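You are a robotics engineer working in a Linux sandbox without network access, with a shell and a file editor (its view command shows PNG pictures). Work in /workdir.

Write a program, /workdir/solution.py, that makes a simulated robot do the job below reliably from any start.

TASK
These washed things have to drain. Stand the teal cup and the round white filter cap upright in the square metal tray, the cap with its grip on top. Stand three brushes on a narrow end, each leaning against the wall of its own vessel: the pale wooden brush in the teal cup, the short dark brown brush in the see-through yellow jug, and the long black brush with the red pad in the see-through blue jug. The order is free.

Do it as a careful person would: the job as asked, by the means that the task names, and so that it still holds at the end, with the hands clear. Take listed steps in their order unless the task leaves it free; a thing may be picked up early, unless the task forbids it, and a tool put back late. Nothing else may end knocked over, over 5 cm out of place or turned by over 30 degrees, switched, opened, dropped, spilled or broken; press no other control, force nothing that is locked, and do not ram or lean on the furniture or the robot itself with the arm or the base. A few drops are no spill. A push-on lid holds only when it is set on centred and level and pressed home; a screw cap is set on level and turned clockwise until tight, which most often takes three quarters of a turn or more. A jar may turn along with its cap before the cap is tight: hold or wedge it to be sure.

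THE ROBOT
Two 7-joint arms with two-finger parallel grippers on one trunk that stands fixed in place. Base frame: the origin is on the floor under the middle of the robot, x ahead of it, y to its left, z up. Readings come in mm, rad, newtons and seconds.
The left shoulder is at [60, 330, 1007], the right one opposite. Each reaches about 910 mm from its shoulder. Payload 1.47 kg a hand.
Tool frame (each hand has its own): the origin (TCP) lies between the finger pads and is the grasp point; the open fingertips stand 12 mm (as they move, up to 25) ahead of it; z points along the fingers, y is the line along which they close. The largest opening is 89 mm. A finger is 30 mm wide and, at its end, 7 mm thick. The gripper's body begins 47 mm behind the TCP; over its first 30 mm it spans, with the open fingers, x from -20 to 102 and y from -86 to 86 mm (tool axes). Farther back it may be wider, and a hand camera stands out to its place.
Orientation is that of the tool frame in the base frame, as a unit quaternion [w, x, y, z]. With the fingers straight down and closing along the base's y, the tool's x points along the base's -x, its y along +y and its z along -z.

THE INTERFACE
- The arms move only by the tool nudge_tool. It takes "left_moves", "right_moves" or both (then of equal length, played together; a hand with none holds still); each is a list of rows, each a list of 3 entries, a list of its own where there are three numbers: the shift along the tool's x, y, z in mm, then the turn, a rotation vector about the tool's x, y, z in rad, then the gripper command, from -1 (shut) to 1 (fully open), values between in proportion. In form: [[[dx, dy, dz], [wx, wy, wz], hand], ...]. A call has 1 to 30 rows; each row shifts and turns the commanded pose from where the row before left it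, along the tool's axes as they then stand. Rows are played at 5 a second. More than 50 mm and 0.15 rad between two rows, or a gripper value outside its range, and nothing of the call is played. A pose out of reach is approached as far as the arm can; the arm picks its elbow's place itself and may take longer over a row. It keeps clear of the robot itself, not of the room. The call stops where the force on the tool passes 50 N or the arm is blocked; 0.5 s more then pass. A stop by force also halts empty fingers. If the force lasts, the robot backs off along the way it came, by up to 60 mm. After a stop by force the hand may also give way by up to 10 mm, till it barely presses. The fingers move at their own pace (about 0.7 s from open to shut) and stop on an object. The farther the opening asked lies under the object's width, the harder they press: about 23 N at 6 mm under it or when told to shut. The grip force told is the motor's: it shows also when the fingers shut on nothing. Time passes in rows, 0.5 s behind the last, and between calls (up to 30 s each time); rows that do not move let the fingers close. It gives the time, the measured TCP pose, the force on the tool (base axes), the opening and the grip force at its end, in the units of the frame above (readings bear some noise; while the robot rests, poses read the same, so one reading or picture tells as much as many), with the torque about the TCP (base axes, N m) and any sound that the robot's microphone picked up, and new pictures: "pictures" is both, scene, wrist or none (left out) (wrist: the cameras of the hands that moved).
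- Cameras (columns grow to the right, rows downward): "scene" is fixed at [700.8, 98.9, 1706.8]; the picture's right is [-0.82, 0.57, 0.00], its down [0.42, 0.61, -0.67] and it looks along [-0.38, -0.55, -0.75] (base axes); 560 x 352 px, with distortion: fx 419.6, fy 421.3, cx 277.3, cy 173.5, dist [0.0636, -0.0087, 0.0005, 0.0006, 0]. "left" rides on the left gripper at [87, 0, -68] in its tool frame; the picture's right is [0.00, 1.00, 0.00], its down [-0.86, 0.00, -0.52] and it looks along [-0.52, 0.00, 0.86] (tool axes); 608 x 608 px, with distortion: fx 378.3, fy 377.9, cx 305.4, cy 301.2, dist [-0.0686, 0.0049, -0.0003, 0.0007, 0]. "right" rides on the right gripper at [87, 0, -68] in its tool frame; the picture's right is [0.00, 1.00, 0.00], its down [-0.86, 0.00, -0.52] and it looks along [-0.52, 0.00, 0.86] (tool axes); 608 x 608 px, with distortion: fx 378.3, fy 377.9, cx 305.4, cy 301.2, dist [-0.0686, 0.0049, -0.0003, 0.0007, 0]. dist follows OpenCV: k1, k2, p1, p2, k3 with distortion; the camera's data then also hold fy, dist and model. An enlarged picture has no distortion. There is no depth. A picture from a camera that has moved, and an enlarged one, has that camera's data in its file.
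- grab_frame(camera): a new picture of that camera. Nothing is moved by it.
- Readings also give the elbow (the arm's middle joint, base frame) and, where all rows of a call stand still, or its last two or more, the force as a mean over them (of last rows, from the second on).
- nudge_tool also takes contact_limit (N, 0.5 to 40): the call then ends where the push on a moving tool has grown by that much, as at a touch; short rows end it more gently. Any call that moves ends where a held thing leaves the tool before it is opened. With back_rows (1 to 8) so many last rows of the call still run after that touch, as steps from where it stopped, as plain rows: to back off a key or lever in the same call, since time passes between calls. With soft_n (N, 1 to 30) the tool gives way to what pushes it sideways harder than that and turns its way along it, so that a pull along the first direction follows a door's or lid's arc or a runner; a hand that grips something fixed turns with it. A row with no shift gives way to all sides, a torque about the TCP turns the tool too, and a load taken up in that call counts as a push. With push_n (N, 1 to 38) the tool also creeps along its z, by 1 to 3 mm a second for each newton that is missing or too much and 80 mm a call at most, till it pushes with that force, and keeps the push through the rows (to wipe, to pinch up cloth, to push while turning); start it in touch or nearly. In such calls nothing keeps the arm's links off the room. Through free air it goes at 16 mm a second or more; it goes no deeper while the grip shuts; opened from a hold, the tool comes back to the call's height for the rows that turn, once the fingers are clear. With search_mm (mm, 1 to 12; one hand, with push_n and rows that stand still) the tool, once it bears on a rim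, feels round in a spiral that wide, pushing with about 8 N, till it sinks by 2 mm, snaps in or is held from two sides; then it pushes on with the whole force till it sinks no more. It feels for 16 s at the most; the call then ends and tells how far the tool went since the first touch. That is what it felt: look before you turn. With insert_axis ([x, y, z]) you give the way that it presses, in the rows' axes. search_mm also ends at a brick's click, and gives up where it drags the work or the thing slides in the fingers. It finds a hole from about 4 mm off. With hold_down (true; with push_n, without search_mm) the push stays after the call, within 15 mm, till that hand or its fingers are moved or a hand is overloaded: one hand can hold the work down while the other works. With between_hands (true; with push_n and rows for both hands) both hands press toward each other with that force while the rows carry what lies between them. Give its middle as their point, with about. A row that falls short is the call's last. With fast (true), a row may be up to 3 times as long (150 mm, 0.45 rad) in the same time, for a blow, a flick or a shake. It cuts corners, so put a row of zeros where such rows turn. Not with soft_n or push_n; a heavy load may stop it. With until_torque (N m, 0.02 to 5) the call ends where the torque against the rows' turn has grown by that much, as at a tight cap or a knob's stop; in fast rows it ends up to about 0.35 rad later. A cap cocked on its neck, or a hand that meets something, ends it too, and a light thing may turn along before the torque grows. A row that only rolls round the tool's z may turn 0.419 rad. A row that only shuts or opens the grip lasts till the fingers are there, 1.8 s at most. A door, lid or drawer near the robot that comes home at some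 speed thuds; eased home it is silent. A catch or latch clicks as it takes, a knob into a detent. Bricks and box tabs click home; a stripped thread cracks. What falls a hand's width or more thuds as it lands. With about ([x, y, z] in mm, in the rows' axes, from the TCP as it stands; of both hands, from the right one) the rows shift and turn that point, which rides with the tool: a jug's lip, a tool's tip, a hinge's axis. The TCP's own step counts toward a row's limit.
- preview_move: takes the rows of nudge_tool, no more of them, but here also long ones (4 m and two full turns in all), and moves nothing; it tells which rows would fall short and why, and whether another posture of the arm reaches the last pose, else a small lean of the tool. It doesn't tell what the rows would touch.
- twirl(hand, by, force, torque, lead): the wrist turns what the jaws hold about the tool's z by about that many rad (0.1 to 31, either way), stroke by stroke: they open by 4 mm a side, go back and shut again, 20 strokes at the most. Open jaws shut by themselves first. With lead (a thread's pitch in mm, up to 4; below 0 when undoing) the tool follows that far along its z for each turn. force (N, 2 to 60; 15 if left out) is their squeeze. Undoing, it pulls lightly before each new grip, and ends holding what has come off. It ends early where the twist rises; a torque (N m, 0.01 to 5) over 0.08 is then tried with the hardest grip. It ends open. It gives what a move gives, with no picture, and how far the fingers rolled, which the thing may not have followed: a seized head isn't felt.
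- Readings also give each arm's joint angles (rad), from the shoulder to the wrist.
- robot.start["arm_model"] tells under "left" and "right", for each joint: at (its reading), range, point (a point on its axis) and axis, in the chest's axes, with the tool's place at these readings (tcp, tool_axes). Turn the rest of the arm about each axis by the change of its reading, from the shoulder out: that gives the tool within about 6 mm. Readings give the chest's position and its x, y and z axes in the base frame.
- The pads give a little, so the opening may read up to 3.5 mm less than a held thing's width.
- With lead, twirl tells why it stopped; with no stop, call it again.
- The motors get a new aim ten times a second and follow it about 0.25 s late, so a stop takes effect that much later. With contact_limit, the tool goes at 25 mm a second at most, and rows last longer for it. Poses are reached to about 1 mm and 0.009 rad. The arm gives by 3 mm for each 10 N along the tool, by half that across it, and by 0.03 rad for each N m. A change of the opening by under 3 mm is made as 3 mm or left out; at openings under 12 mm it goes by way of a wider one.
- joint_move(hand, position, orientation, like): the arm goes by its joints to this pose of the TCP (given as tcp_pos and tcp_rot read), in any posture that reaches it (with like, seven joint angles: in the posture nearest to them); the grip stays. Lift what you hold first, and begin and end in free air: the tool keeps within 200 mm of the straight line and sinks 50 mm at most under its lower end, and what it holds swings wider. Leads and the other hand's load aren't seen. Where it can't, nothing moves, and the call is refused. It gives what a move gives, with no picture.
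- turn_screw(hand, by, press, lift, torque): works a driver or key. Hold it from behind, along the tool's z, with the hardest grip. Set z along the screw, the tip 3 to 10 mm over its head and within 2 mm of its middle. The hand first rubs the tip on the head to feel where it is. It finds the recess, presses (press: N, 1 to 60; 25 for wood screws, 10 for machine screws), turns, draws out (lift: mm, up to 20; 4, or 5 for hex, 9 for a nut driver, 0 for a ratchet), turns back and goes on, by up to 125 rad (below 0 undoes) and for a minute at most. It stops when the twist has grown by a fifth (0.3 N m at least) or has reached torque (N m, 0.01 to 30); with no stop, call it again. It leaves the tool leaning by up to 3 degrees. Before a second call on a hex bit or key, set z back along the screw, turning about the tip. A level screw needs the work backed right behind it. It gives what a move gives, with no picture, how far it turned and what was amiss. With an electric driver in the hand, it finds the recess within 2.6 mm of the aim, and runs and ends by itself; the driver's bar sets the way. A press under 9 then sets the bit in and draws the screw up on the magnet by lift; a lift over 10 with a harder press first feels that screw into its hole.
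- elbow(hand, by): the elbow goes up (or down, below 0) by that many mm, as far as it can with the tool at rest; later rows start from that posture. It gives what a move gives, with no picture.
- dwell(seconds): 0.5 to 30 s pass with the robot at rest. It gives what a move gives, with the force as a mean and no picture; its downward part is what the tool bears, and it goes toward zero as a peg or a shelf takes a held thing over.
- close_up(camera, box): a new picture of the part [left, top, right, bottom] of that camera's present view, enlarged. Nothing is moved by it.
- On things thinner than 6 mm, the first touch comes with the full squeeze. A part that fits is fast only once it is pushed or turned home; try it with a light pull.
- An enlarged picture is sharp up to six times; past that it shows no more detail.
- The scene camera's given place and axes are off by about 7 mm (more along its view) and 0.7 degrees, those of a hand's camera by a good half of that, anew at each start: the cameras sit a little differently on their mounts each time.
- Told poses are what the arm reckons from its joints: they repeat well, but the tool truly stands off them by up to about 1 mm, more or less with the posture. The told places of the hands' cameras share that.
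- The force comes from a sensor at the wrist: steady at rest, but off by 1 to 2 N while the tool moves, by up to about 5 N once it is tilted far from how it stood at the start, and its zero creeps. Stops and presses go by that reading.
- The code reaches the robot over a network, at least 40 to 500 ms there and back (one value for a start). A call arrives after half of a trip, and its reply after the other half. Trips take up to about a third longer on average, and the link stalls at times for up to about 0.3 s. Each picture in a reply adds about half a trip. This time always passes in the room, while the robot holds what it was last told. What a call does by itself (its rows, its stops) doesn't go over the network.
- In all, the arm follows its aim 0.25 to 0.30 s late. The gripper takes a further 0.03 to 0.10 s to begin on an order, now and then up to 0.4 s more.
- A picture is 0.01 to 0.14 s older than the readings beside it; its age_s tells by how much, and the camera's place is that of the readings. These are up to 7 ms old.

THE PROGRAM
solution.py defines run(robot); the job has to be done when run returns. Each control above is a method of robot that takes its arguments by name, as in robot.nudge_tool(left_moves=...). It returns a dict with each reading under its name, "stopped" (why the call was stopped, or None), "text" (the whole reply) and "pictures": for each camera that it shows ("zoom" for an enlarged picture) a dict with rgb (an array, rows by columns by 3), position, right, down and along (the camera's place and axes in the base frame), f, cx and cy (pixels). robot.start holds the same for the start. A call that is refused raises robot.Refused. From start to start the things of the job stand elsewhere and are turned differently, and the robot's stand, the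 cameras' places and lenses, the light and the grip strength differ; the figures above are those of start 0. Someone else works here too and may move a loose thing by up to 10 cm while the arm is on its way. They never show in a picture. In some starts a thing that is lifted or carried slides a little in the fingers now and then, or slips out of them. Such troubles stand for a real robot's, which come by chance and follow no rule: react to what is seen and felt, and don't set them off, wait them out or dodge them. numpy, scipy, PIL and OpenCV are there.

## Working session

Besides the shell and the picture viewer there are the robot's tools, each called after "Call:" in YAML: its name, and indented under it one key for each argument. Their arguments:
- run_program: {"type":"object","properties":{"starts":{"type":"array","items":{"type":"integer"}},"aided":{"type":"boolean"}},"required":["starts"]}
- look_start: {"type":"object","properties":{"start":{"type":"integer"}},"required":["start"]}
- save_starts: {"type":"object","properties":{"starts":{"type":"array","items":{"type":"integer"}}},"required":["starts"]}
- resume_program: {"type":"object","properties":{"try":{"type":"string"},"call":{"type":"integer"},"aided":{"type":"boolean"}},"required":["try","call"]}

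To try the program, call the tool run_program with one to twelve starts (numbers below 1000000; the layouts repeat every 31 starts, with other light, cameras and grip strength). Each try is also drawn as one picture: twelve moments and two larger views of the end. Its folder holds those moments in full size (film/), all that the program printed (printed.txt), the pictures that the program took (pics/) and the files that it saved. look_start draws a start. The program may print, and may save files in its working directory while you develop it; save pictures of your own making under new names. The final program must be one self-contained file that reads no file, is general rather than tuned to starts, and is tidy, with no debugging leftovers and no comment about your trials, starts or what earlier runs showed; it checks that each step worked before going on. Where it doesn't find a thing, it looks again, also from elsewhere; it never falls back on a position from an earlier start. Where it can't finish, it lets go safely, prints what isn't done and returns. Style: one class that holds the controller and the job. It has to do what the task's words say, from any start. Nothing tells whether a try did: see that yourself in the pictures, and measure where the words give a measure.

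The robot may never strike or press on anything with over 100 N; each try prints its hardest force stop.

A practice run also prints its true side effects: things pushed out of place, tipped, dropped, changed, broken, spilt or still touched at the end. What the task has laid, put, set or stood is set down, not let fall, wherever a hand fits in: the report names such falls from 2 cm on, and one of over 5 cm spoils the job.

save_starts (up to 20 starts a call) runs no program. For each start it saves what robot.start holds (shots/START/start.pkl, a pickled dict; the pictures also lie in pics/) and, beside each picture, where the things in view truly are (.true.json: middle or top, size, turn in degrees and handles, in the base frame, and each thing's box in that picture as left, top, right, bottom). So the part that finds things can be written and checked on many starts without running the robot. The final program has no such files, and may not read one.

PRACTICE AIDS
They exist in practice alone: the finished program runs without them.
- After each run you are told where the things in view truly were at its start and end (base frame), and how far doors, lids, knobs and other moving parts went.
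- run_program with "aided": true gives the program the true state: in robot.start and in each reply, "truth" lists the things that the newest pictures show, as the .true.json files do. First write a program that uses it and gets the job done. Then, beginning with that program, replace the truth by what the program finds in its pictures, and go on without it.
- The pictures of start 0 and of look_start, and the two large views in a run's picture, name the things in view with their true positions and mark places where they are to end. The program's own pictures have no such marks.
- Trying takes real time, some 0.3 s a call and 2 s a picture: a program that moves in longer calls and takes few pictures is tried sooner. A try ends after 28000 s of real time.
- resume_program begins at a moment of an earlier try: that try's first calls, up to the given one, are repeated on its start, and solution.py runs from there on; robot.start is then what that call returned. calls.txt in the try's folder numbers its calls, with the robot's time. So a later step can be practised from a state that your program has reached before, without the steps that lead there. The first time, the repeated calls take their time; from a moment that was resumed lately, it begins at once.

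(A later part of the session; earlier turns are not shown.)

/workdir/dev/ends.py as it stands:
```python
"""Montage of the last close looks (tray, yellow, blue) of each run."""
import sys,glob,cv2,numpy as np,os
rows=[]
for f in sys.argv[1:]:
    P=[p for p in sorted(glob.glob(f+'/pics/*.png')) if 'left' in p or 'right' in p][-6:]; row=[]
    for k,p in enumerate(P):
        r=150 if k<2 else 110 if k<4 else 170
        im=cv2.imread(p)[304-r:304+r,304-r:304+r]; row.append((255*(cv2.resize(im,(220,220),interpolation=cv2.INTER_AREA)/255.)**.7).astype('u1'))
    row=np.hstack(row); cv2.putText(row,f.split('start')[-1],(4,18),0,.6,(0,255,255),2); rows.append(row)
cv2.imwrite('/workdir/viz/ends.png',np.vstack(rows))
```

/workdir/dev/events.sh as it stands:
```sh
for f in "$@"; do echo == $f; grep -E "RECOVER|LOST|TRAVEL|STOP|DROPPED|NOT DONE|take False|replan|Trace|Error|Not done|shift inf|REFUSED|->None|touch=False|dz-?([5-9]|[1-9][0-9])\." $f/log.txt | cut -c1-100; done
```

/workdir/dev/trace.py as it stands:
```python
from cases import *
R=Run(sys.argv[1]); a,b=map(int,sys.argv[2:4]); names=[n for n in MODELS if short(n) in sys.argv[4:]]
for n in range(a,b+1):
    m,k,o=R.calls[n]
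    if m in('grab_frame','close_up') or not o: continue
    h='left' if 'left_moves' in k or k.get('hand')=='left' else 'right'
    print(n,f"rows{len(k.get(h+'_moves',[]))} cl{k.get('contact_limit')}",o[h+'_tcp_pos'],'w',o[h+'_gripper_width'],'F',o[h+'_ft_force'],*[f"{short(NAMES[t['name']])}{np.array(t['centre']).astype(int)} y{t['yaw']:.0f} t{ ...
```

Call:
run_program:
  starts: [1140,1028,1132,1133,1135,1136]
  aided: true

```text
start 1140: the program ran to its end; ended at 668 s after 295 calls; force stops 0; side effects: none; picture: runs/028_start1140/film.png
truly, at the start (base frame, mm): clothes brush middle [442.0, -355.0, 904.0], turned 52.0 degrees; catch jug middle [675.0, -478.0, 951.0], turned -38.0 degrees; suede brush middle [573.0, -343.0, 914.0], turned -73.0 degrees; measuring jug middle [791.0, -218.0, 943.0], turned -38.0 degrees; steam water cup middle [521.0, -433.0, 926.0], turned -38.0 degrees; steel tray middle [481.0, -686.0, 916.0], turned 47.0 degrees; pump filter middle [343.0, -599.0, 912.0], turned -161.0 degrees; collar brush middle [359.0, -510.0, 914.0], turned -38.0 degrees
truly, at the end (base frame, mm): clothes brush middle [635.0, -453.0, 1018.0], turned 138.0 degrees; catch jug middle [675.0, -482.0, 951.0], turned -27.0 degrees; suede brush middle [786.0, -201.0, 948.0], turned 18.0 degrees; measuring jug middle [792.0, -215.0, 943.0], turned -45.0 degrees; steam water cup middle [454.0, -681.0, 930.0], turned -133.0 degrees; steel tray middle [481.0, -686.0, 916.0], turned 47.0 degrees; pump filter middle [561.0, -686.0, 916.0], turned -73.0 degrees; collar brush middle [466.0, -692.0, 959.0], turned -43.0 degrees
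truly, parts that move: softener pump slides from 0 (shut) to 18 (open) mm: -0 at the start, -0 to -0 on the way, -0 at the end; oxy bleach pump slides from 0 (shut) to 18 (open) mm: -0 at the start, -0 to -0 on the way, -0 at the end; detergent pump slides from 0 (shut) to 18 (open) mm: -0 at the start, -0 to -0 on the way, -0 at the end; water distiller switch turns from -7 (shut) to 7 (open) degrees: -7 at the start, -7 to -7 on the way, -7 at the end; water distiller head turns from 0 (shut) to 100 (open) degrees: -0 at the start, -0 to -0 on the way, -0 at the end; dial turns from 0 (shut) to 355 (open) degrees: 0 at the start, 0 to 0 on the way, 0 at the end; top rag chest drawer slides from 0 (shut) to 475 (open) mm: 0 at the start, 0 to 0 on the way, 0 at the end; second rag chest drawer slides from 0 (shut) to 475 (open) mm: 0 at the start, 0 to 0 on the way, 0 at the end

start 1028: the program ran to its end; ended at 423 s after 209 calls; force stops 0; side effects: none; picture: runs/028_start1028/film.png
truly, at the start (base frame, mm): clothes brush middle [611.0, -2.0, 912.0], turned 97.0 degrees; catch jug middle [883.0, 86.0, 959.0], turned -104.0 degrees; suede brush middle [675.0, 105.0, 922.0], turned 78.0 degrees; measuring jug middle [720.0, 273.0, 951.0], turned -58.0 degrees; steam water cup middle [722.0, -2.0, 934.0], turned 7.0 degrees; steel tray middle [862.0, -220.0, 924.0], turned 1.0 degrees; pump filter middle [652.0, -247.0, 920.0], turned -175.0 degrees; collar brush middle [661.0, -170.0, 922.0], turned 7.0 degrees
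truly, at the end (base frame, mm): clothes brush middle [856.0, 100.0, 1025.0], turned -170.0 degrees; catch jug middle [883.0, 87.0, 959.0], turned -103.0 degrees; suede brush middle [714.0, 299.0, 954.0], turned 62.0 degrees; measuring jug middle [719.0, 275.0, 951.0], turned -62.0 degrees; steam water cup middle [843.0, -195.0, 938.0], turned -11.0 degrees; steel tray middle [862.0, -220.0, 924.0], turned 1.0 degrees; pump filter middle [808.0, -277.0, 924.0], turned -179.0 degrees; collar brush middle [838.0, -213.0, 968.0], turned 77.0 degrees; denim patch middle [423.0, -598.0, 903.0], its own corners [[366.0, -681.0, 902.0], [501.0, -654.0, 904.0], [478.0, -518.0, 903.0], [344.0, -546.0, 904.0]], 100% lying open; label printer word dial middle [206.0, -638.0, 935.0], turned to 0.0 degrees (shut 0.0, open 180.0)
truly, parts that move: label printer word dial turns from 0 (shut) to 180 (open) degrees: 0 at the start, 0 to 0 on the way, 0 at the end; detergent pump slides from 0 (shut) to 18 (open) mm: -0 at the start, -0 to -0 on the way, -0 at the end; softener pump slides from 0 (shut) to 18 (open) mm: -0 at the start, -0 to -0 on the way, -0 at the end; water distiller switch turns from -7 (shut) to 7 (open) degrees: -7 at the start, -7 to -7 on the way, -7 at the end; dial turns from 0 (shut) to 355 (open) degrees: 0 at the start, 0 to 0 on the way, 0 at the end; oxy bleach pump slides from 0 (shut) to 18 (open) mm: -0 at the start, -0 to -0 on the way, -0 at the end; top rag chest drawer slides from 0 (shut) to 475 (open) mm: 0 at the start, 0 to 0 on the way, 0 at the end; water distiller head turns from 0 (shut) to 100 (open) degrees: -0 at the start, -0 to -0 on the way, -0 at the end

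start 1132: the program ran to its end; ended at 451 s after 212 calls; force stops 0; side effects: none; picture: runs/028_start1132/film.png
truly, at the start (base frame, mm): clothes brush middle [595.0, -71.0, 902.0], turned 86.0 degrees; catch jug middle [868.0, -13.0, 949.0], turned -107.0 degrees; suede brush middle [714.0, 29.0, 912.0], turned -47.0 degrees; measuring jug middle [822.0, 162.0, 941.0], turned 50.0 degrees; steam water cup middle [711.0, -81.0, 924.0], turned -10.0 degrees; steel tray middle [797.0, -336.0, 914.0], turned 169.0 degrees; pump filter middle [618.0, -335.0, 910.0], turned -4.0 degrees; collar brush middle [546.0, -283.0, 912.0], turned -105.0 degrees
truly, at the end (base frame, mm): clothes brush middle [845.0, 15.0, 1016.0], turned 162.0 degrees; catch jug middle [868.0, -13.0, 949.0], turned -107.0 degrees; suede brush middle [819.0, 146.0, 944.0], turned 171.0 degrees; measuring jug middle [824.0, 161.0, 941.0], turned 51.0 degrees; steam water cup middle [800.0, -320.0, 928.0], turned -56.0 degrees; steel tray middle [797.0, -336.0, 914.0], turned 169.0 degrees; pump filter middle [731.0, -380.0, 914.0], turned -11.0 degrees; collar brush middle [813.0, -311.0, 958.0], turned -146.0 degrees; denim patch middle [301.0, -622.0, 893.0], its own corners [[230.0, -693.0, 892.0], [368.0, -691.0, 893.0], [370.0, -554.0, 893.0], [233.0, -556.0, 894.0]], 100% lying open
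truly, parts that move: detergent pump slides from 0 (shut) to 18 (open) mm: -0 at the start, -0 to -0 on the way, -0 at the end; softener pump slides from 0 (shut) to 18 (open) mm: -0 at the start, -0 to -0 on the way, -0 at the end; water distiller switch turns from -7 (shut) to 7 (open) degrees: -7 at the start, -7 to -7 on the way, -7 at the end; dial turns from 0 (shut) to 355 (open) degrees: 0 at the start, 0 to 0 on the way, 0 at the end; water distiller head turns from 0 (shut) to 100 (open) degrees: -0 at the start, -0 to -0 on the way, -0 at the end; oxy bleach pump slides from 0 (shut) to 18 (open) mm: -0 at the start, -0 to -0 on the way, -0 at the end; top rag chest drawer slides from 0 (shut) to 475 (open) mm: 0 at the start, 0 to 0 on the way, 0 at the end; second rag chest drawer slides from 0 (shut) to 475 (open) mm: 0 at the start, 0 to 0 on the way, 0 at the end

start 1133: the program ran to its end; ended at 511 s after 215 calls; force stops 0; side effects: none; picture: runs/028_start1133/film.png
truly, at the start (base frame, mm): clothes brush middle [548.0, -95.0, 903.0], turned 84.0 degrees; catch jug middle [801.0, -65.0, 950.0], turned -81.0 degrees; suede brush middle [680.0, 20.0, 914.0], turned -6.0 degrees; measuring jug middle [758.0, 137.0, 943.0], turned -75.0 degrees; steam water cup middle [641.0, -90.0, 926.0], turned -97.0 degrees; steel tray middle [754.0, -379.0, 915.0], turned 174.0 degrees; pump filter middle [522.0, -345.0, 912.0], turned 43.0 degrees; collar brush middle [561.0, -269.0, 914.0], turned -6.0 degrees
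truly, at the end (base frame, mm): clothes brush middle [769.0, -35.0, 1018.0], turned 158.0 degrees; catch jug middle [801.0, -64.0, 950.0], turned -81.0 degrees; suede brush middle [757.0, 151.0, 945.0], turned 137.0 degrees; measuring jug middle [758.0, 137.0, 943.0], turned -75.0 degrees; steam water cup middle [728.0, -390.0, 930.0], turned -97.0 degrees; steel tray middle [754.0, -379.0, 915.0], turned 174.0 degrees; pump filter middle [815.0, -331.0, 916.0], turned -6.0 degrees; collar brush middle [744.0, -392.0, 959.0], turned 173.0 degrees
truly, parts that move: detergent pump slides from 0 (shut) to 18 (open) mm: -0 at the start, -0 to -0 on the way, -0 at the end; softener pump slides from 0 (shut) to 18 (open) mm: -0 at the start, -0 to -0 on the way, -0 at the end; water distiller switch turns from -7 (shut) to 7 (open) degrees: -7 at the start, -7 to -7 on the way, -7 at the end; water distiller head turns from 0 (shut) to 100 (open) degrees: -0 at the start, -0 to -0 on the way, -0 at the end; dial turns from 0 (shut) to 355 (open) degrees: 0 at the start, 0 to 0 on the way, 0 at the end; oxy bleach pump slides from 0 (shut) to 18 (open) mm: -0 at the start, -0 to -0 on the way, -0 at the end; top rag chest drawer slides from 0 (shut) to 475 (open) mm: 0 at the start, 0 to 0 on the way, 0 at the end; second rag chest drawer slides from 0 (shut) to 475 (open) mm: 0 at the start, 0 to 0 on the way, 0 at the end

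start 1135: the program ran to its end; ended at 537 s after 219 calls; force stops 0; side effects: none; picture: runs/028_start1135/film.png
truly, at the start (base frame, mm): clothes brush middle [508.0, -78.0, 915.0], turned 86.0 degrees; catch jug middle [769.0, -5.0, 962.0], turned 71.0 degrees; suede brush middle [645.0, 51.0, 925.0], turned -54.0 degrees; measuring jug middle [751.0, 224.0, 954.0], turned 75.0 degrees; steam water cup middle [617.0, -98.0, 937.0], turned -4.0 degrees; steel tray middle [725.0, -286.0, 927.0], turned -4.0 degrees; pump filter middle [499.0, -317.0, 923.0], turned -4.0 degrees; collar brush middle [526.0, -252.0, 925.0], turned -4.0 degrees
truly, at the end (base frame, mm): clothes brush middle [735.0, -37.0, 1029.0], turned -153.0 degrees; catch jug middle [769.0, -5.0, 962.0], turned 71.0 degrees; suede brush middle [753.0, 207.0, 955.0], turned -163.0 degrees; measuring jug middle [754.0, 224.0, 954.0], turned 74.0 degrees; steam water cup middle [698.0, -298.0, 941.0], turned -79.0 degrees; steel tray middle [725.0, -286.0, 927.0], turned -4.0 degrees; pump filter middle [785.0, -250.0, 927.0], turned -4.0 degrees; collar brush middle [714.0, -295.0, 970.0], turned -169.0 degrees
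truly, parts that move: softener pump slides from 0 (shut) to 18 (open) mm: -0 at the start, -0 to -0 on the way, -0 at the end; detergent pump slides from 0 (shut) to 18 (open) mm: -0 at the start, -0 to -0 on the way, -0 at the end; water distiller switch turns from -7 (shut) to 7 (open) degrees: -7 at the start, -7 to -7 on the way, -7 at the end; water distiller head turns from 0 (shut) to 100 (open) degrees: -0 at the start, -0 to -0 on the way, -0 at the end; dial turns from 0 (shut) to 355 (open) degrees: 0 at the start, 0 to 0 on the way, 0 at the end; oxy bleach pump slides from 0 (shut) to 18 (open) mm: -0 at the start, -0 to -0 on the way, -0 at the end

start 1136: the program ran to its end; ended at 472 s after 215 calls; force stops 0; side effects: none; picture: runs/028_start1136/film.png
truly, at the start (base frame, mm): clothes brush middle [545.0, -30.0, 906.0], turned 84.0 degrees; catch jug middle [813.0, -38.0, 953.0], turned -3.0 degrees; suede brush middle [700.0, 15.0, 917.0], turned 93.0 degrees; measuring jug middle [798.0, 176.0, 946.0], turned -28.0 degrees; steam water cup middle [664.0, -118.0, 929.0], turned 84.0 degrees; steel tray middle [744.0, -322.0, 918.0], turned -91.0 degrees; pump filter middle [551.0, -326.0, 915.0], turned 79.0 degrees; collar brush middle [571.0, -243.0, 917.0], turned -3.0 degrees
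truly, at the end (base frame, mm): clothes brush middle [768.0, -19.0, 1021.0], turned 148.0 degrees; catch jug middle [813.0, -38.0, 953.0], turned -3.0 degrees; suede brush middle [791.0, 183.0, 949.0], turned -14.0 degrees; measuring jug middle [799.0, 176.0, 946.0], turned -31.0 degrees; steam water cup middle [719.0, -339.0, 933.0], turned 89.0 degrees; steel tray middle [744.0, -322.0, 918.0], turned -91.0 degrees; pump filter middle [800.0, -268.0, 919.0], turned 178.0 degrees; collar brush middle [735.0, -338.0, 962.0], turned 179.0 degrees; denim patch middle [260.0, -621.0, 897.0], its own corners [[189.0, -693.0, 897.0], [327.0, -690.0, 898.0], [329.0, -553.0, 897.0], [192.0, -555.0, 899.0]], 100% lying open
truly, parts that move: detergent pump slides from 0 (shut) to 18 (open) mm: -0 at the start, -0 to -0 on the way, -0 at the end; softener pump slides from 0 (shut) to 18 (open) mm: -0 at the start, -0 to -0 on the way, -0 at the end; water distiller switch turns from -7 (shut) to 7 (open) degrees: -7 at the start, -7 to -7 on the way, -7 at the end; dial turns from 0 (shut) to 355 (open) degrees: 0 at the start, 0 to 0 on the way, 0 at the end; oxy bleach pump slides from 0 (shut) to 18 (open) mm: -0 at the start, -0 to -0 on the way, -0 at the end; water distiller head turns from 0 (shut) to 100 (open) degrees: -0 at the start, -0 to -0 on the way, -0 at the end; top rag chest drawer slides from 0 (shut) to 475 (open) mm: 0 at the start, 0 to 0 on the way, 0 at the end; second rag chest drawer slides from 0 (shut) to 475 (open) mm: 0 at the start, 0 to 0 on the way, 0 at the end
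```

```bash
cd /workdir && cp dev/core.py solution.py; cp dev/core.py dev/final_v4.py; bash dev/events.sh runs/028_start*
```

```text
== runs/028_start1028
== runs/028_start1132
== runs/028_start1133
#84    grip 32 -> 32.0 0.0N touch=True dz5.2
== runs/028_start1135
#143   replan left ->yel cost 4.7 tilt 24
== runs/028_start1136
#85    grip 32 -> 31.9 0.0N touch=True dz8.6
== runs/028_start1140
#46    STOP right stopped in row 8 (right hand): the force on the tool changed by as much as was ask
#56   take False
#136   replan right ->cup cost 1.5 tilt 56
#168    STOP right stopped in row 9 (right hand): the held thing left the tool; the commanded pose i
#168    TRAVEL right stopped in row 9 (right hand): the held thing left the tool; the commanded pose
#170  RECOVER brown
#180   DROPPED at call 168 [ 677.6 -282.6  134.6]
#180   put brown NOT DONE
#203    grip 47 -> 46.8 0.0N touch=True dz5.0
#235    grip 65 -> 64.8 0.2N touch=True dz6.6
#243   put long NOT DONE
```

```bash
cd /workdir/dev && python trace.py 027_start1140 198 202 brown | cut -c1-130; echo; python trace.py 028_start1140 201 205 brown yel| cut -c1-150;  python trace.py 028_start1140 233 237 long blue| cut -c1-150; grep END ../runs/028_start1140/log.txt; sed -n '/^#4[0-9] /p' ../runs/028_start1140/log.txt | cut -c1-70 | tail -5; python trace.py 028_start1136 83 86 cap| cut -c1-130
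```

```text
198 rows5 clNone [779.9, -204.9, 1042.7] w 36.4 F [-2.0, -1.6, -0.9] brown[ 785 -204  992] y-177 t73 
199 rows23 cl3 [780.6, -205.2, 1020.8] w 36.4 F [-2.0, -1.6, -0.8] brown[ 786 -204  970] y-176 t73 
200 rows2 clNone [780.5, -205.2, 1020.7] w 58.0 F [-2.1, -1.7, -0.1] brown[ 789 -206  947] y-143 t81 
201 rows8 clNone [743.5, -208.4, 1068.0] w 58.0 F [-2.1, -1.5, -0.2] brown[ 789 -206  947] y-143 t81 
202 rows14 clNone [330.8, -332.0, 1226.0] w 58.0 F [-0.2, 0.0, 0.2] brown[ 789 -206  947] y-143 t81 

201 rows2 clNone [778.8, -201.8, 997.8] w 42.0 F [-1.2, -1.0, -0.4] brown[ 783 -200  956] y20 t90 yel[ 790 -215  943] y-41 t0 
202 rows30 cl3 [779.2, -201.3, 989.7] w 42.0 F [-1.2, -1.0, 1.1] brown[ 784 -200  948] y20 t90 yel[ 790 -214  943] y-42 t0 STOP
203 rows2 clNone [779.2, -201.3, 989.6] w 46.8 F [-1.4, -1.1, 0.5] brown[ 786 -201  948] y18 t90 yel[ 792 -215  943] y-45 t0 
204 rows8 clNone [755.9, -211.2, 1044.8] w 47.2 F [-1.5, -0.7, 0.2] brown[ 786 -201  948] y18 t90 yel[ 792 -215  943] y-45 t0 
205 rows29 clNone [329.6, -329.2, 1223.5] w 46.8 F [-0.1, 0.4, 0.6] brown[ 786 -201  948] y18 t90 yel[ 792 -215  943] y-45 t0 
233 rows6 clNone [675.5, -478.7, 1100.2] w 38.8 F [-2.9, -2.1, -3.2] long[ 689 -487 1027] y-26 t80 blue[ 677 -483  951] y-27 t1 
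234 rows30 cl3 [675.3, -478.6, 1093.9] w 38.8 F [-3.0, -2.2, -1.6] long[ 688 -487 1021] y-26 t80 blue[ 677 -483  952] y-27 t1 STOP
235 rows2 clNone [676.6, -478.5, 1094.1] w 64.8 F [-3.0, -1.9, -2.0] long[ 667 -479 1020] y-24 t90 blue[ 676 -483  951] y-27 t0 
236 rows13 clNone [611.5, -428.0, 1169.4] w 64.8 F [-2.3, -2.0, -2.4] long[ 667 -479 1020] y157 t90 blue[ 676 -483  951] y-27 t0 
237 rows11 clNone [330.3, -331.6, 1224.6] w 64.8 F [-0.4, 0.0, 0.0] long[ 667 -479 1020] y157 t90 blue[ 676 -483  951] y-27 t0 
#295 END pale est L16b F-1 G-1 true L16b F1 G-0
#295 END brown est L14s F2 G3 true L0s F1 G9
#295 END long est L13b F-0 G1 true L13k F1 G-19
#41 PLAN cup right ->tray cost 4.8 tilt 4 of cup cap brown long
#44    see cup rs m0.81 mv0.2 e(-1,0,1)
#46    STOP right stopped in row 8 (right hand): the force on the tool
#48    see cup rs m0.68 mv58.5 e(1,-0,1)
#49  inspect cup
83 rows2 clNone [788.2, -267.2, 959.8] w 9.9 F [0.3, 0.1, -0.2] cap[ 799 -268  924] y178 t3 
84 rows30 cl3 [788.8, -267.1, 955.5] w 9.9 F [0.4, 0.2, 0.6] cap[ 800 -268  920] y178 t2 STOP
85 rows2 clNone [788.9, -267.1, 955.5] w 31.9 F [0.3, 0.2, 0.0] cap[ 800 -268  919] y178 t0 
86 rows8 clNone [772.6, -266.9, 1012.9] w 31.9 F [0.3, 0.2, -0.3] cap[ 800 -268  919] y178 t0 
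```

```bash
cd /workdir && python dev/ends.py runs/028_start1140 runs/028_start1135 runs/028_start1028; cmp solution.py dev/core.py && python -m pyflakes solution.py 2>/dev/null; grep -n "open(\|pickle\|truth\|import " solution.py
```

```text
11:from collections import Counter
12:from contextlib import suppress
13:from itertools import product
14:from operator import itemgetter
15:from types import SimpleNamespace as Record
17:import cv2
18:import numpy as np
19:from scipy.spatial import ConvexHull, cKDTree
20:from scipy.spatial.transform import Rotation
```

View /workdir/viz/ends.png

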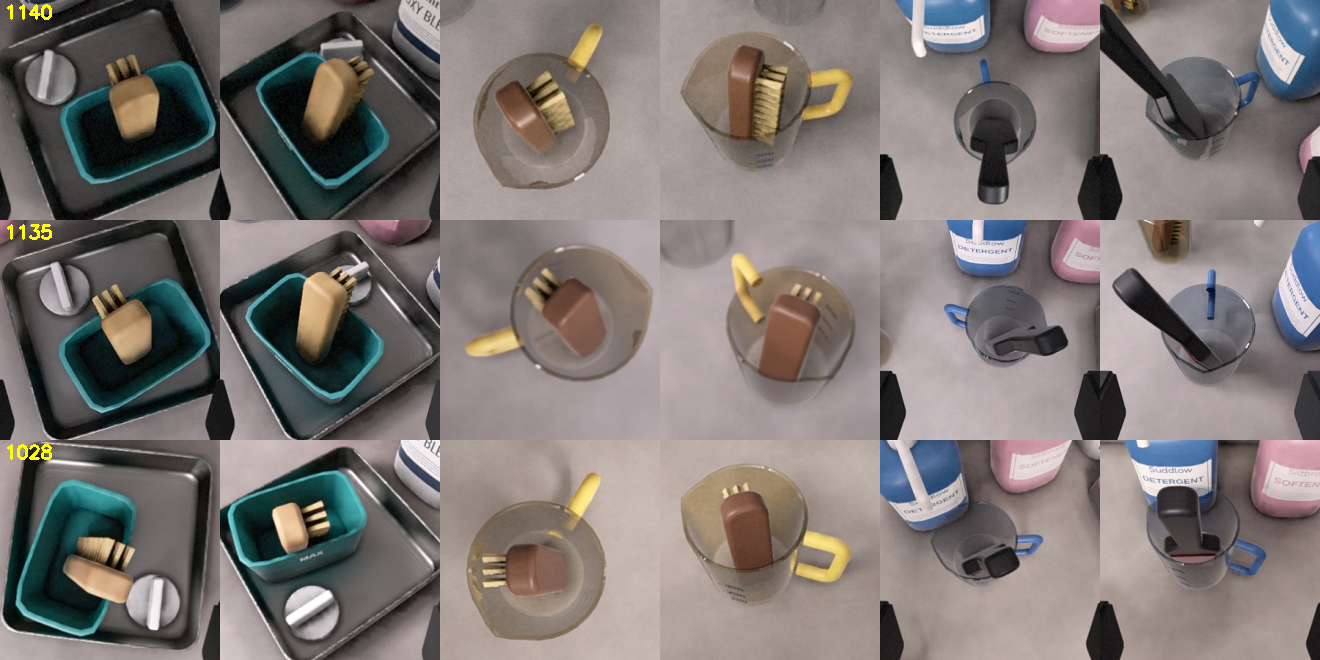

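```bash
cd /workdir && cmp solution.py dev/core.py && cmp solution.py dev/final_v4.py && wc solution.py && python -c "import ast;ast.parse(open('solution.py').read())" && grep -n "truth\|open(\|imwrite\|pickle" solution.py | head; grep -n "^class \|^def " solution.py
```

```text
 1628 10875 86620 solution.py
29:def unit(v):
33:def pose(rotation, place):
39:def shift(v):
43:def turn(axis, angle):
47:def twist(step):
52:def frame(y, z, place):
56:def inverse(T):
60:def carry(T, points):
66:def apart(A, B):
72:def between(A, B, step, angle):
82:def ring(half_x, half_y, corner, z, at=(0, 0), n=5):
90:def disc(radius, z, at=(0, 0)):
94:def block(half_x, half_y, corner, low, high, edge, at=(0, 0)):
101:def box(low, high):
105:def rod(a, b, radius):
112:def planes(corners):
116:def beyond(faces, points):
121:def part(corners, colour=None, kind="solid"):
131:def skin(corners, step, lid=True):
142:def thin(points, step):
147:def model(parts, inside=None, symmetry=1, step=2.5, wrapped=False):
165:def short_brush(half, colour):
170:def jug(foot, top, height, reach, low, high, colour):
179:def pump_bottle(y, colour):
186:def column(x, y, radius, height):
262:def fingertip(opening):
267:def hand_balls(opening):
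299:def camera_pose(picture):
304:def chroma(rgb):
310:def colour_cast(picture):
315:def make_view(picture, camera, cast):
333:def colour_map(view, colour):
344:def project(view, points):
349:def sample(image, pixels):
353:def evidence(view, colour, pixels, normals, scale):
369:def outline(thing, T, step):
390:def hidden(thing, T, points):
410:def in_sight(view, back, points, poses):
419:def edge_offsets(view, thing, points, normals, parts, reach):
436:def vote(view, thing, poses, shifts, slack):
470:class Drainer:
1622:def run(robot):
```

Call:
run_program:
  starts: [1240,1241,1242,1243,1244,1245,1246,1247]

```text
start 1240: the program ran to its end; ended at 461 s after 207 calls; force stops 0; side effects: none; picture: runs/029_start1240/film.png
truly, at the start (base frame, mm): clothes brush middle [395.0, -367.0, 910.0], turned 47.0 degrees; catch jug middle [616.0, -510.0, 957.0], turned -43.0 degrees; suede brush middle [535.0, -386.0, 921.0], turned 155.0 degrees; measuring jug middle [651.0, -322.0, 950.0], turned -103.0 degrees; steam water cup middle [466.0, -451.0, 933.0], turned -43.0 degrees; steel tray middle [431.0, -665.0, 922.0], turned -43.0 degrees; pump filter middle [287.0, -603.0, 919.0], turned 142.0 degrees; collar brush middle [218.0, -519.0, 921.0], turned 13.0 degrees
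truly, at the end (base frame, mm): clothes brush middle [584.0, -471.0, 1025.0], turned 123.0 degrees; catch jug middle [615.0, -510.0, 957.0], turned -45.0 degrees; suede brush middle [660.0, -308.0, 952.0], turned -44.0 degrees; measuring jug middle [651.0, -322.0, 950.0], turned -103.0 degrees; steam water cup middle [405.0, -659.0, 937.0], turned -133.0 degrees; steel tray middle [431.0, -665.0, 922.0], turned -43.0 degrees; pump filter middle [513.0, -663.0, 923.0], turned -13.0 degrees; collar brush middle [418.0, -669.0, 966.0], turned -43.0 degrees
truly, parts that move: water distiller switch turns from -7 (shut) to 7 (open) degrees: -7 at the start, -7 to -7 on the way, -7 at the end; water distiller head turns from 0 (shut) to 100 (open) degrees: -0 at the start, -0 to -0 on the way, -0 at the end; dial turns from 0 (shut) to 355 (open) degrees: 0 at the start, 0 to 0 on the way, 0 at the end; softener pump slides from 0 (shut) to 18 (open) mm: -0 at the start, -0 to -0 on the way, -0 at the end; detergent pump slides from 0 (shut) to 18 (open) mm: -0 at the start, -0 to -0 on the way, -0 at the end; oxy bleach pump slides from 0 (shut) to 18 (open) mm: -0 at the start, -0 to -0 on the way, -0 at the end

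start 1241: the program ran to its end; ended at 491 s after 242 calls; force stops 0; side effects: none; picture: runs/029_start1241/film.png
truly, at the start (base frame, mm): clothes brush middle [524.0, -113.0, 901.0], turned 87.0 degrees; catch jug middle [798.0, -104.0, 948.0], turned -105.0 degrees; suede brush middle [603.0, 23.0, 912.0], turned -100.0 degrees; measuring jug middle [727.0, 83.0, 941.0], turned 30.0 degrees; steam water cup middle [633.0, -132.0, 924.0], turned -3.0 degrees; steel tray middle [743.0, -319.0, 913.0], turned -3.0 degrees; pump filter middle [531.0, -355.0, 910.0], turned 74.0 degrees; collar brush middle [544.0, -287.0, 912.0], turned -3.0 degrees
truly, at the end (base frame, mm): clothes brush middle [774.0, -67.0, 1015.0], turned 147.0 degrees; catch jug middle [797.0, -103.0, 948.0], turned -105.0 degrees; suede brush middle [718.0, 77.0, 944.0], turned 15.0 degrees; measuring jug middle [727.0, 84.0, 941.0], turned 31.0 degrees; steam water cup middle [718.0, -330.0, 928.0], turned -93.0 degrees; steel tray middle [743.0, -319.0, 913.0], turned -3.0 degrees; pump filter middle [804.0, -266.0, 914.0], turned 176.0 degrees; collar brush middle [734.0, -328.0, 957.0], turned 177.0 degrees
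truly, parts that move: detergent pump slides from 0 (shut) to 18 (open) mm: -0 at the start, -0 to -0 on the way, -0 at the end; softener pump slides from 0 (shut) to 18 (open) mm: -0 at the start, -0 to -0 on the way, -0 at the end; oxy bleach pump slides from 0 (shut) to 18 (open) mm: -0 at the start, -0 to -0 on the way, -0 at the end; water distiller switch turns from -7 (shut) to 7 (open) degrees: -7 at the start, -7 to -7 on the way, -7 at the end; water distiller head turns from 0 (shut) to 100 (open) degrees: -0 at the start, -0 to -0 on the way, -0 at the end; dial turns from 0 (shut) to 355 (open) degrees: 0 at the start, 0 to 0 on the way, 0 at the end; top rag chest drawer slides from 0 (shut) to 475 (open) mm: 0 at the start, 0 to 0 on the way, 0 at the end; second rag chest drawer slides from 0 (shut) to 475 (open) mm: 0 at the start, 0 to 0 on the way, 0 at the end

start 1242: the program ran to its end; ended at 506 s after 241 calls; force stops 0; side effects: none; picture: runs/029_start1242/film.png
truly, at the start (base frame, mm): clothes brush middle [544.0, -106.0, 917.0], turned 87.0 degrees; catch jug middle [844.0, -122.0, 964.0], turned -89.0 degrees; suede brush middle [701.0, 38.0, 928.0], turned -131.0 degrees; measuring jug middle [773.0, 180.0, 957.0], turned -11.0 degrees; steam water cup middle [653.0, -124.0, 940.0], turned -3.0 degrees; steel tray middle [765.0, -309.0, 929.0], turned -3.0 degrees; pump filter middle [532.0, -348.0, 926.0], turned 107.0 degrees; collar brush middle [566.0, -280.0, 928.0], turned -3.0 degrees
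truly, at the end (base frame, mm): clothes brush middle [811.0, -111.0, 1031.0], turned -163.0 degrees; catch jug middle [842.0, -121.0, 964.0], turned -90.0 degrees; suede brush middle [759.0, 180.0, 959.0], turned -40.0 degrees; measuring jug middle [773.0, 180.0, 957.0], turned -11.0 degrees; steam water cup middle [741.0, -321.0, 944.0], turned -76.0 degrees; steel tray middle [765.0, -309.0, 929.0], turned -3.0 degrees; pump filter middle [826.0, -257.0, 930.0], turned 177.0 degrees; collar brush middle [756.0, -315.0, 973.0], turned -162.0 degrees
truly, parts that move: detergent pump slides from 0 (shut) to 18 (open) mm: -0 at the start, -0 to -0 on the way, -0 at the end; softener pump slides from 0 (shut) to 18 (open) mm: -0 at the start, -0 to -0 on the way, -0 at the end; water distiller switch turns from -7 (shut) to 7 (open) degrees: -7 at the start, -7 to -7 on the way, -7 at the end; water distiller head turns from 0 (shut) to 100 (open) degrees: -0 at the start, -0 to -0 on the way, -0 at the end; dial turns from 0 (shut) to 355 (open) degrees: 0 at the start, 0 to 0 on the way, 0 at the end; oxy bleach pump slides from 0 (shut) to 18 (open) mm: -0 at the start, -0 to -0 on the way, -0 at the end

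start 1243: the program ran to its end; ended at 473 s after 214 calls; force stops 0; side effects: none; picture: runs/029_start1243/film.png
truly, at the start (base frame, mm): clothes brush middle [568.0, -131.0, 906.0], turned 86.0 degrees; catch jug middle [849.0, -63.0, 953.0], turned -92.0 degrees; suede brush middle [696.0, -11.0, 917.0], turned -4.0 degrees; measuring jug middle [741.0, 130.0, 946.0], turned -164.0 degrees; steam water cup middle [677.0, -150.0, 929.0], turned -4.0 degrees; steel tray middle [774.0, -403.0, 918.0], turned -88.0 degrees; pump filter middle [557.0, -350.0, 915.0], turned 12.0 degrees; collar brush middle [634.0, -268.0, 917.0], turned 89.0 degrees
truly, at the end (base frame, mm): clothes brush middle [824.0, -27.0, 1021.0], turned 148.0 degrees; catch jug middle [850.0, -62.0, 953.0], turned -91.0 degrees; suede brush middle [774.0, 132.0, 949.0], turned 164.0 degrees; measuring jug middle [744.0, 131.0, 946.0], turned -167.0 degrees; steam water cup middle [750.0, -418.0, 933.0], turned -89.0 degrees; steel tray middle [774.0, -403.0, 918.0], turned -88.0 degrees; pump filter middle [830.0, -346.0, 919.0], turned 2.0 degrees; collar brush middle [766.0, -418.0, 962.0], turned 1.0 degrees
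truly, parts that move: detergent pump slides from 0 (shut) to 18 (open) mm: -0 at the start, -0 to -0 on the way, -0 at the end; softener pump slides from 0 (shut) to 18 (open) mm: -0 at the start, -0 to -0 on the way, -0 at the end; water distiller switch turns from -7 (shut) to 7 (open) degrees: -7 at the start, -7 to -7 on the way, -7 at the end; dial turns from 0 (shut) to 355 (open) degrees: 0 at the start, 0 to 0 on the way, 0 at the end; oxy bleach pump slides from 0 (shut) to 18 (open) mm: -0 at the start, -0 to -0 on the way, -0 at the end; water distiller head turns from 0 (shut) to 100 (open) degrees: -0 at the start, -0 to -0 on the way, -0 at the end; top rag chest drawer slides from 0 (shut) to 475 (open) mm: 0 at the start, 0 to 0 on the way, 0 at the end; second rag chest drawer slides from 0 (shut) to 475 (open) mm: 0 at the start, 0 to 0 on the way, 0 at the end

start 1244: the program ran to its end; ended at 441 s after 213 calls; force stops 0; side effects: none; picture: runs/029_start1244/film.png
truly, at the start (base frame, mm): clothes brush middle [535.0, 8.0, 914.0], turned 87.0 degrees; catch jug middle [838.0, 66.0, 961.0], turned -52.0 degrees; suede brush middle [666.0, 131.0, 925.0], turned -125.0 degrees; measuring jug middle [736.0, 308.0, 954.0], turned 113.0 degrees; steam water cup middle [680.0, -15.0, 937.0], turned 95.0 degrees; steel tray middle [801.0, -232.0, 926.0], turned 170.0 degrees; pump filter middle [546.0, -254.0, 923.0], turned 18.0 degrees; collar brush middle [598.0, -188.0, 925.0], turned -1.0 degrees
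truly, at the end (base frame, mm): clothes brush middle [795.0, 94.0, 1028.0], turned 156.0 degrees; catch jug middle [835.0, 67.0, 961.0], turned -54.0 degrees; suede brush middle [748.0, 285.0, 956.0], turned -40.0 degrees; measuring jug middle [736.0, 308.0, 954.0], turned 113.0 degrees; steam water cup middle [778.0, -215.0, 941.0], turned 78.0 degrees; steel tray middle [801.0, -232.0, 926.0], turned 170.0 degrees; pump filter middle [848.0, -296.0, 927.0], turned -10.0 degrees; collar brush middle [794.0, -219.0, 970.0], turned 171.0 degrees; denim patch middle [304.0, -579.0, 905.0], its own corners [[236.0, -654.0, 905.0], [374.0, -645.0, 906.0], [369.0, -508.0, 905.0], [233.0, -517.0, 907.0]], 100% lying open
truly, parts that move: dial turns from 0 (shut) to 355 (open) degrees: 0 at the start, 0 to 0 on the way, 0 at the end; detergent pump slides from 0 (shut) to 18 (open) mm: -0 at the start, -0 to -0 on the way, -0 at the end; softener pump slides from 0 (shut) to 18 (open) mm: -0 at the start, -0 to -0 on the way, -0 at the end; water distiller switch turns from -7 (shut) to 7 (open) degrees: -7 at the start, -7 to -7 on the way, -7 at the end; water distiller head turns from 0 (shut) to 100 (open) degrees: -0 at the start, -0 to -0 on the way, -0 at the end; oxy bleach pump slides from 0 (shut) to 18 (open) mm: -0 at the start, -0 to -0 on the way, -0 at the end

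start 1245: the program ran to its end; ended at 418 s after 210 calls; force stops 0; side effects: none; picture: runs/029_start1245/film.png
truly, at the start (base frame, mm): clothes brush middle [611.0, -3.0, 912.0], turned 97.0 degrees; catch jug middle [883.0, 85.0, 959.0], turned -104.0 degrees; suede brush middle [675.0, 104.0, 922.0], turned 78.0 degrees; measuring jug middle [720.0, 273.0, 951.0], turned -58.0 degrees; steam water cup middle [722.0, -2.0, 934.0], turned 7.0 degrees; steel tray middle [862.0, -221.0, 924.0], turned 1.0 degrees; pump filter middle [652.0, -247.0, 920.0], turned -175.0 degrees; collar brush middle [661.0, -170.0, 922.0], turned 7.0 degrees
truly, at the end (base frame, mm): clothes brush middle [858.0, 96.0, 1026.0], turned -164.0 degrees; catch jug middle [883.0, 85.0, 959.0], turned -104.0 degrees; suede brush middle [712.0, 298.0, 954.0], turned 62.0 degrees; measuring jug middle [719.0, 274.0, 951.0], turned -61.0 degrees; steam water cup middle [848.0, -195.0, 938.0], turned -14.0 degrees; steel tray middle [862.0, -221.0, 924.0], turned 1.0 degrees; pump filter middle [805.0, -279.0, 924.0], turned -178.0 degrees; collar brush middle [843.0, -213.0, 968.0], turned 75.0 degrees; denim patch middle [423.0, -598.0, 903.0], its own corners [[366.0, -681.0, 902.0], [501.0, -654.0, 904.0], [478.0, -519.0, 903.0], [344.0, -546.0, 904.0]], 100% lying open; label printer word dial middle [206.0, -638.0, 935.0], turned to 0.0 degrees (shut 0.0, open 180.0)
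truly, parts that move: detergent pump slides from 0 (shut) to 18 (open) mm: -0 at the start, -0 to -0 on the way, -0 at the end; softener pump slides from 0 (shut) to 18 (open) mm: -0 at the start, -0 to -0 on the way, -0 at the end; water distiller switch turns from -7 (shut) to 7 (open) degrees: -7 at the start, -7 to -7 on the way, -7 at the end; water distiller head turns from 0 (shut) to 100 (open) degrees: -0 at the start, -0 to -0 on the way, -0 at the end; dial turns from 0 (shut) to 355 (open) degrees: 0 at the start, 0 to 0 on the way, 0 at the end; oxy bleach pump slides from 0 (shut) to 18 (open) mm: -0 at the start, -0 to -0 on the way, -0 at the end; top rag chest drawer slides from 0 (shut) to 475 (open) mm: 0 at the start, 0 to 0 on the way, 0 at the end; second rag chest drawer slides from 0 (shut) to 475 (open) mm: 0 at the start, 0 to 0 on the way, 0 at the end

start 1246: the program ran to its end; ended at 429 s after 214 calls; force stops 0; side effects: none; picture: runs/029_start1246/film.png
truly, at the start (base frame, mm): clothes brush middle [536.0, -154.0, 914.0], turned 83.0 degrees; catch jug middle [816.0, -146.0, 962.0], turned -84.0 degrees; suede brush middle [645.0, -80.0, 925.0], turned 166.0 degrees; measuring jug middle [727.0, 134.0, 954.0], turned -88.0 degrees; steam water cup middle [644.0, -179.0, 937.0], turned -7.0 degrees; steel tray middle [743.0, -372.0, 926.0], turned -7.0 degrees; pump filter middle [501.0, -390.0, 923.0], turned -5.0 degrees; collar brush middle [546.0, -329.0, 925.0], turned -7.0 degrees
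truly, at the end (base frame, mm): clothes brush middle [785.0, -116.0, 1029.0], turned 157.0 degrees; catch jug middle [816.0, -146.0, 962.0], turned -84.0 degrees; suede brush middle [731.0, 150.0, 956.0], turned -43.0 degrees; measuring jug middle [727.0, 134.0, 954.0], turned -88.0 degrees; steam water cup middle [717.0, -384.0, 941.0], turned -97.0 degrees; steel tray middle [743.0, -372.0, 926.0], turned -7.0 degrees; pump filter middle [806.0, -327.0, 927.0], turned -7.0 degrees; collar brush middle [733.0, -386.0, 971.0], turned 173.0 degrees
truly, parts that move: detergent pump slides from 0 (shut) to 18 (open) mm: -0 at the start, -0 to -0 on the way, -0 at the end; softener pump slides from 0 (shut) to 18 (open) mm: -0 at the start, -0 to -0 on the way, -0 at the end; water distiller switch turns from -7 (shut) to 7 (open) degrees: -7 at the start, -7 to -7 on the way, -7 at the end; water distiller head turns from 0 (shut) to 100 (open) degrees: -0 at the start, -0 to -0 on the way, -0 at the end; dial turns from 0 (shut) to 355 (open) degrees: 0 at the start, 0 to 0 on the way, 0 at the end; oxy bleach pump slides from 0 (shut) to 18 (open) mm: -0 at the start, -0 to -0 on the way, -0 at the end; top rag chest drawer slides from 0 (shut) to 475 (open) mm: 0 at the start, 0 to 0 on the way, 0 at the end; second rag chest drawer slides from 0 (shut) to 475 (open) mm: 0 at the start, 0 to 0 on the way, 0 at the end

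start 1247: the program ran to its end; ended at 428 s after 215 calls; force stops 0; side effects: none; picture: runs/029_start1247/film.png
truly, at the start (base frame, mm): clothes brush middle [565.0, -75.0, 915.0], turned 89.0 degrees; catch jug middle [825.0, -34.0, 962.0], turned -1.0 degrees; suede brush middle [678.0, 26.0, 926.0], turned -34.0 degrees; measuring jug middle [701.0, 166.0, 955.0], turned -79.0 degrees; steam water cup middle [674.0, -90.0, 938.0], turned -1.0 degrees; steel tray middle [781.0, -304.0, 927.0], turned -109.0 degrees; pump filter middle [598.0, -339.0, 924.0], turned -1.0 degrees; collar brush middle [522.0, -307.0, 926.0], turned -104.0 degrees
truly, at the end (base frame, mm): clothes brush middle [774.0, -38.0, 1029.0], turned -168.0 degrees; catch jug middle [824.0, -32.0, 962.0], turned 0.0 degrees; suede brush middle [703.0, 186.0, 957.0], turned -153.0 degrees; measuring jug middle [702.0, 166.0, 955.0], turned -79.0 degrees; steam water cup middle [762.0, -285.0, 942.0], turned 71.0 degrees; steel tray middle [781.0, -304.0, 927.0], turned -109.0 degrees; pump filter middle [817.0, -374.0, 928.0], turned -19.0 degrees; collar brush middle [778.0, -290.0, 971.0], turned 160.0 degrees
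truly, parts that move: detergent pump slides from 0 (shut) to 18 (open) mm: -0 at the start, -0 to -0 on the way, -0 at the end; softener pump slides from 0 (shut) to 18 (open) mm: -0 at the start, -0 to -0 on the way, -0 at the end; water distiller switch turns from -7 (shut) to 7 (open) degrees: -7 at the start, -7 to -7 on the way, -7 at the end; dial turns from 0 (shut) to 355 (open) degrees: 0 at the start, 0 to 0 on the way, 0 at the end; oxy bleach pump slides from 0 (shut) to 18 (open) mm: -0 at the start, -0 to -0 on the way, -0 at the end; water distiller head turns from 0 (shut) to 100 (open) degrees: -0 at the start, -0 to -0 on the way, -0 at the end
```

```bash
cd /workdir && for d in runs/029_start*; do echo "== $d"; cat $d/printed.txt; done; python dev/ends.py runs/029_start*; cat dev/ends.py
```

```text
== runs/029_start1240
== runs/029_start1241
== runs/029_start1242
== runs/029_start1243
== runs/029_start1244
== runs/029_start1245
== runs/029_start1246
== runs/029_start1247
"""Montage of the last close looks (tray, yellow, blue) of each run."""
import sys,glob,cv2,numpy as np,os
rows=[]
for f in sys.argv[1:]:
    P=[p for p in sorted(glob.glob(f+'/pics/*.png')) if 'left' in p or 'right' in p][-6:]; row=[]
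    for k,p in enumerate(P):
        r=150 if k<2 else 110 if k<4 else 170
        im=cv2.imread(p)[304-r:304+r,304-r:304+r]; row.append((255*(cv2.resize(im,(220,220),interpolation=cv2.INTER_AREA)/255.)**.7).astype('u1'))
    row=np.hstack(row); cv2.putText(row,f.split('start')[-1],(4,18),0,.6,(0,255,255),2); rows.append(row)
cv2.imwrite('/workdir/viz/ends.png',np.vstack(rows))
```

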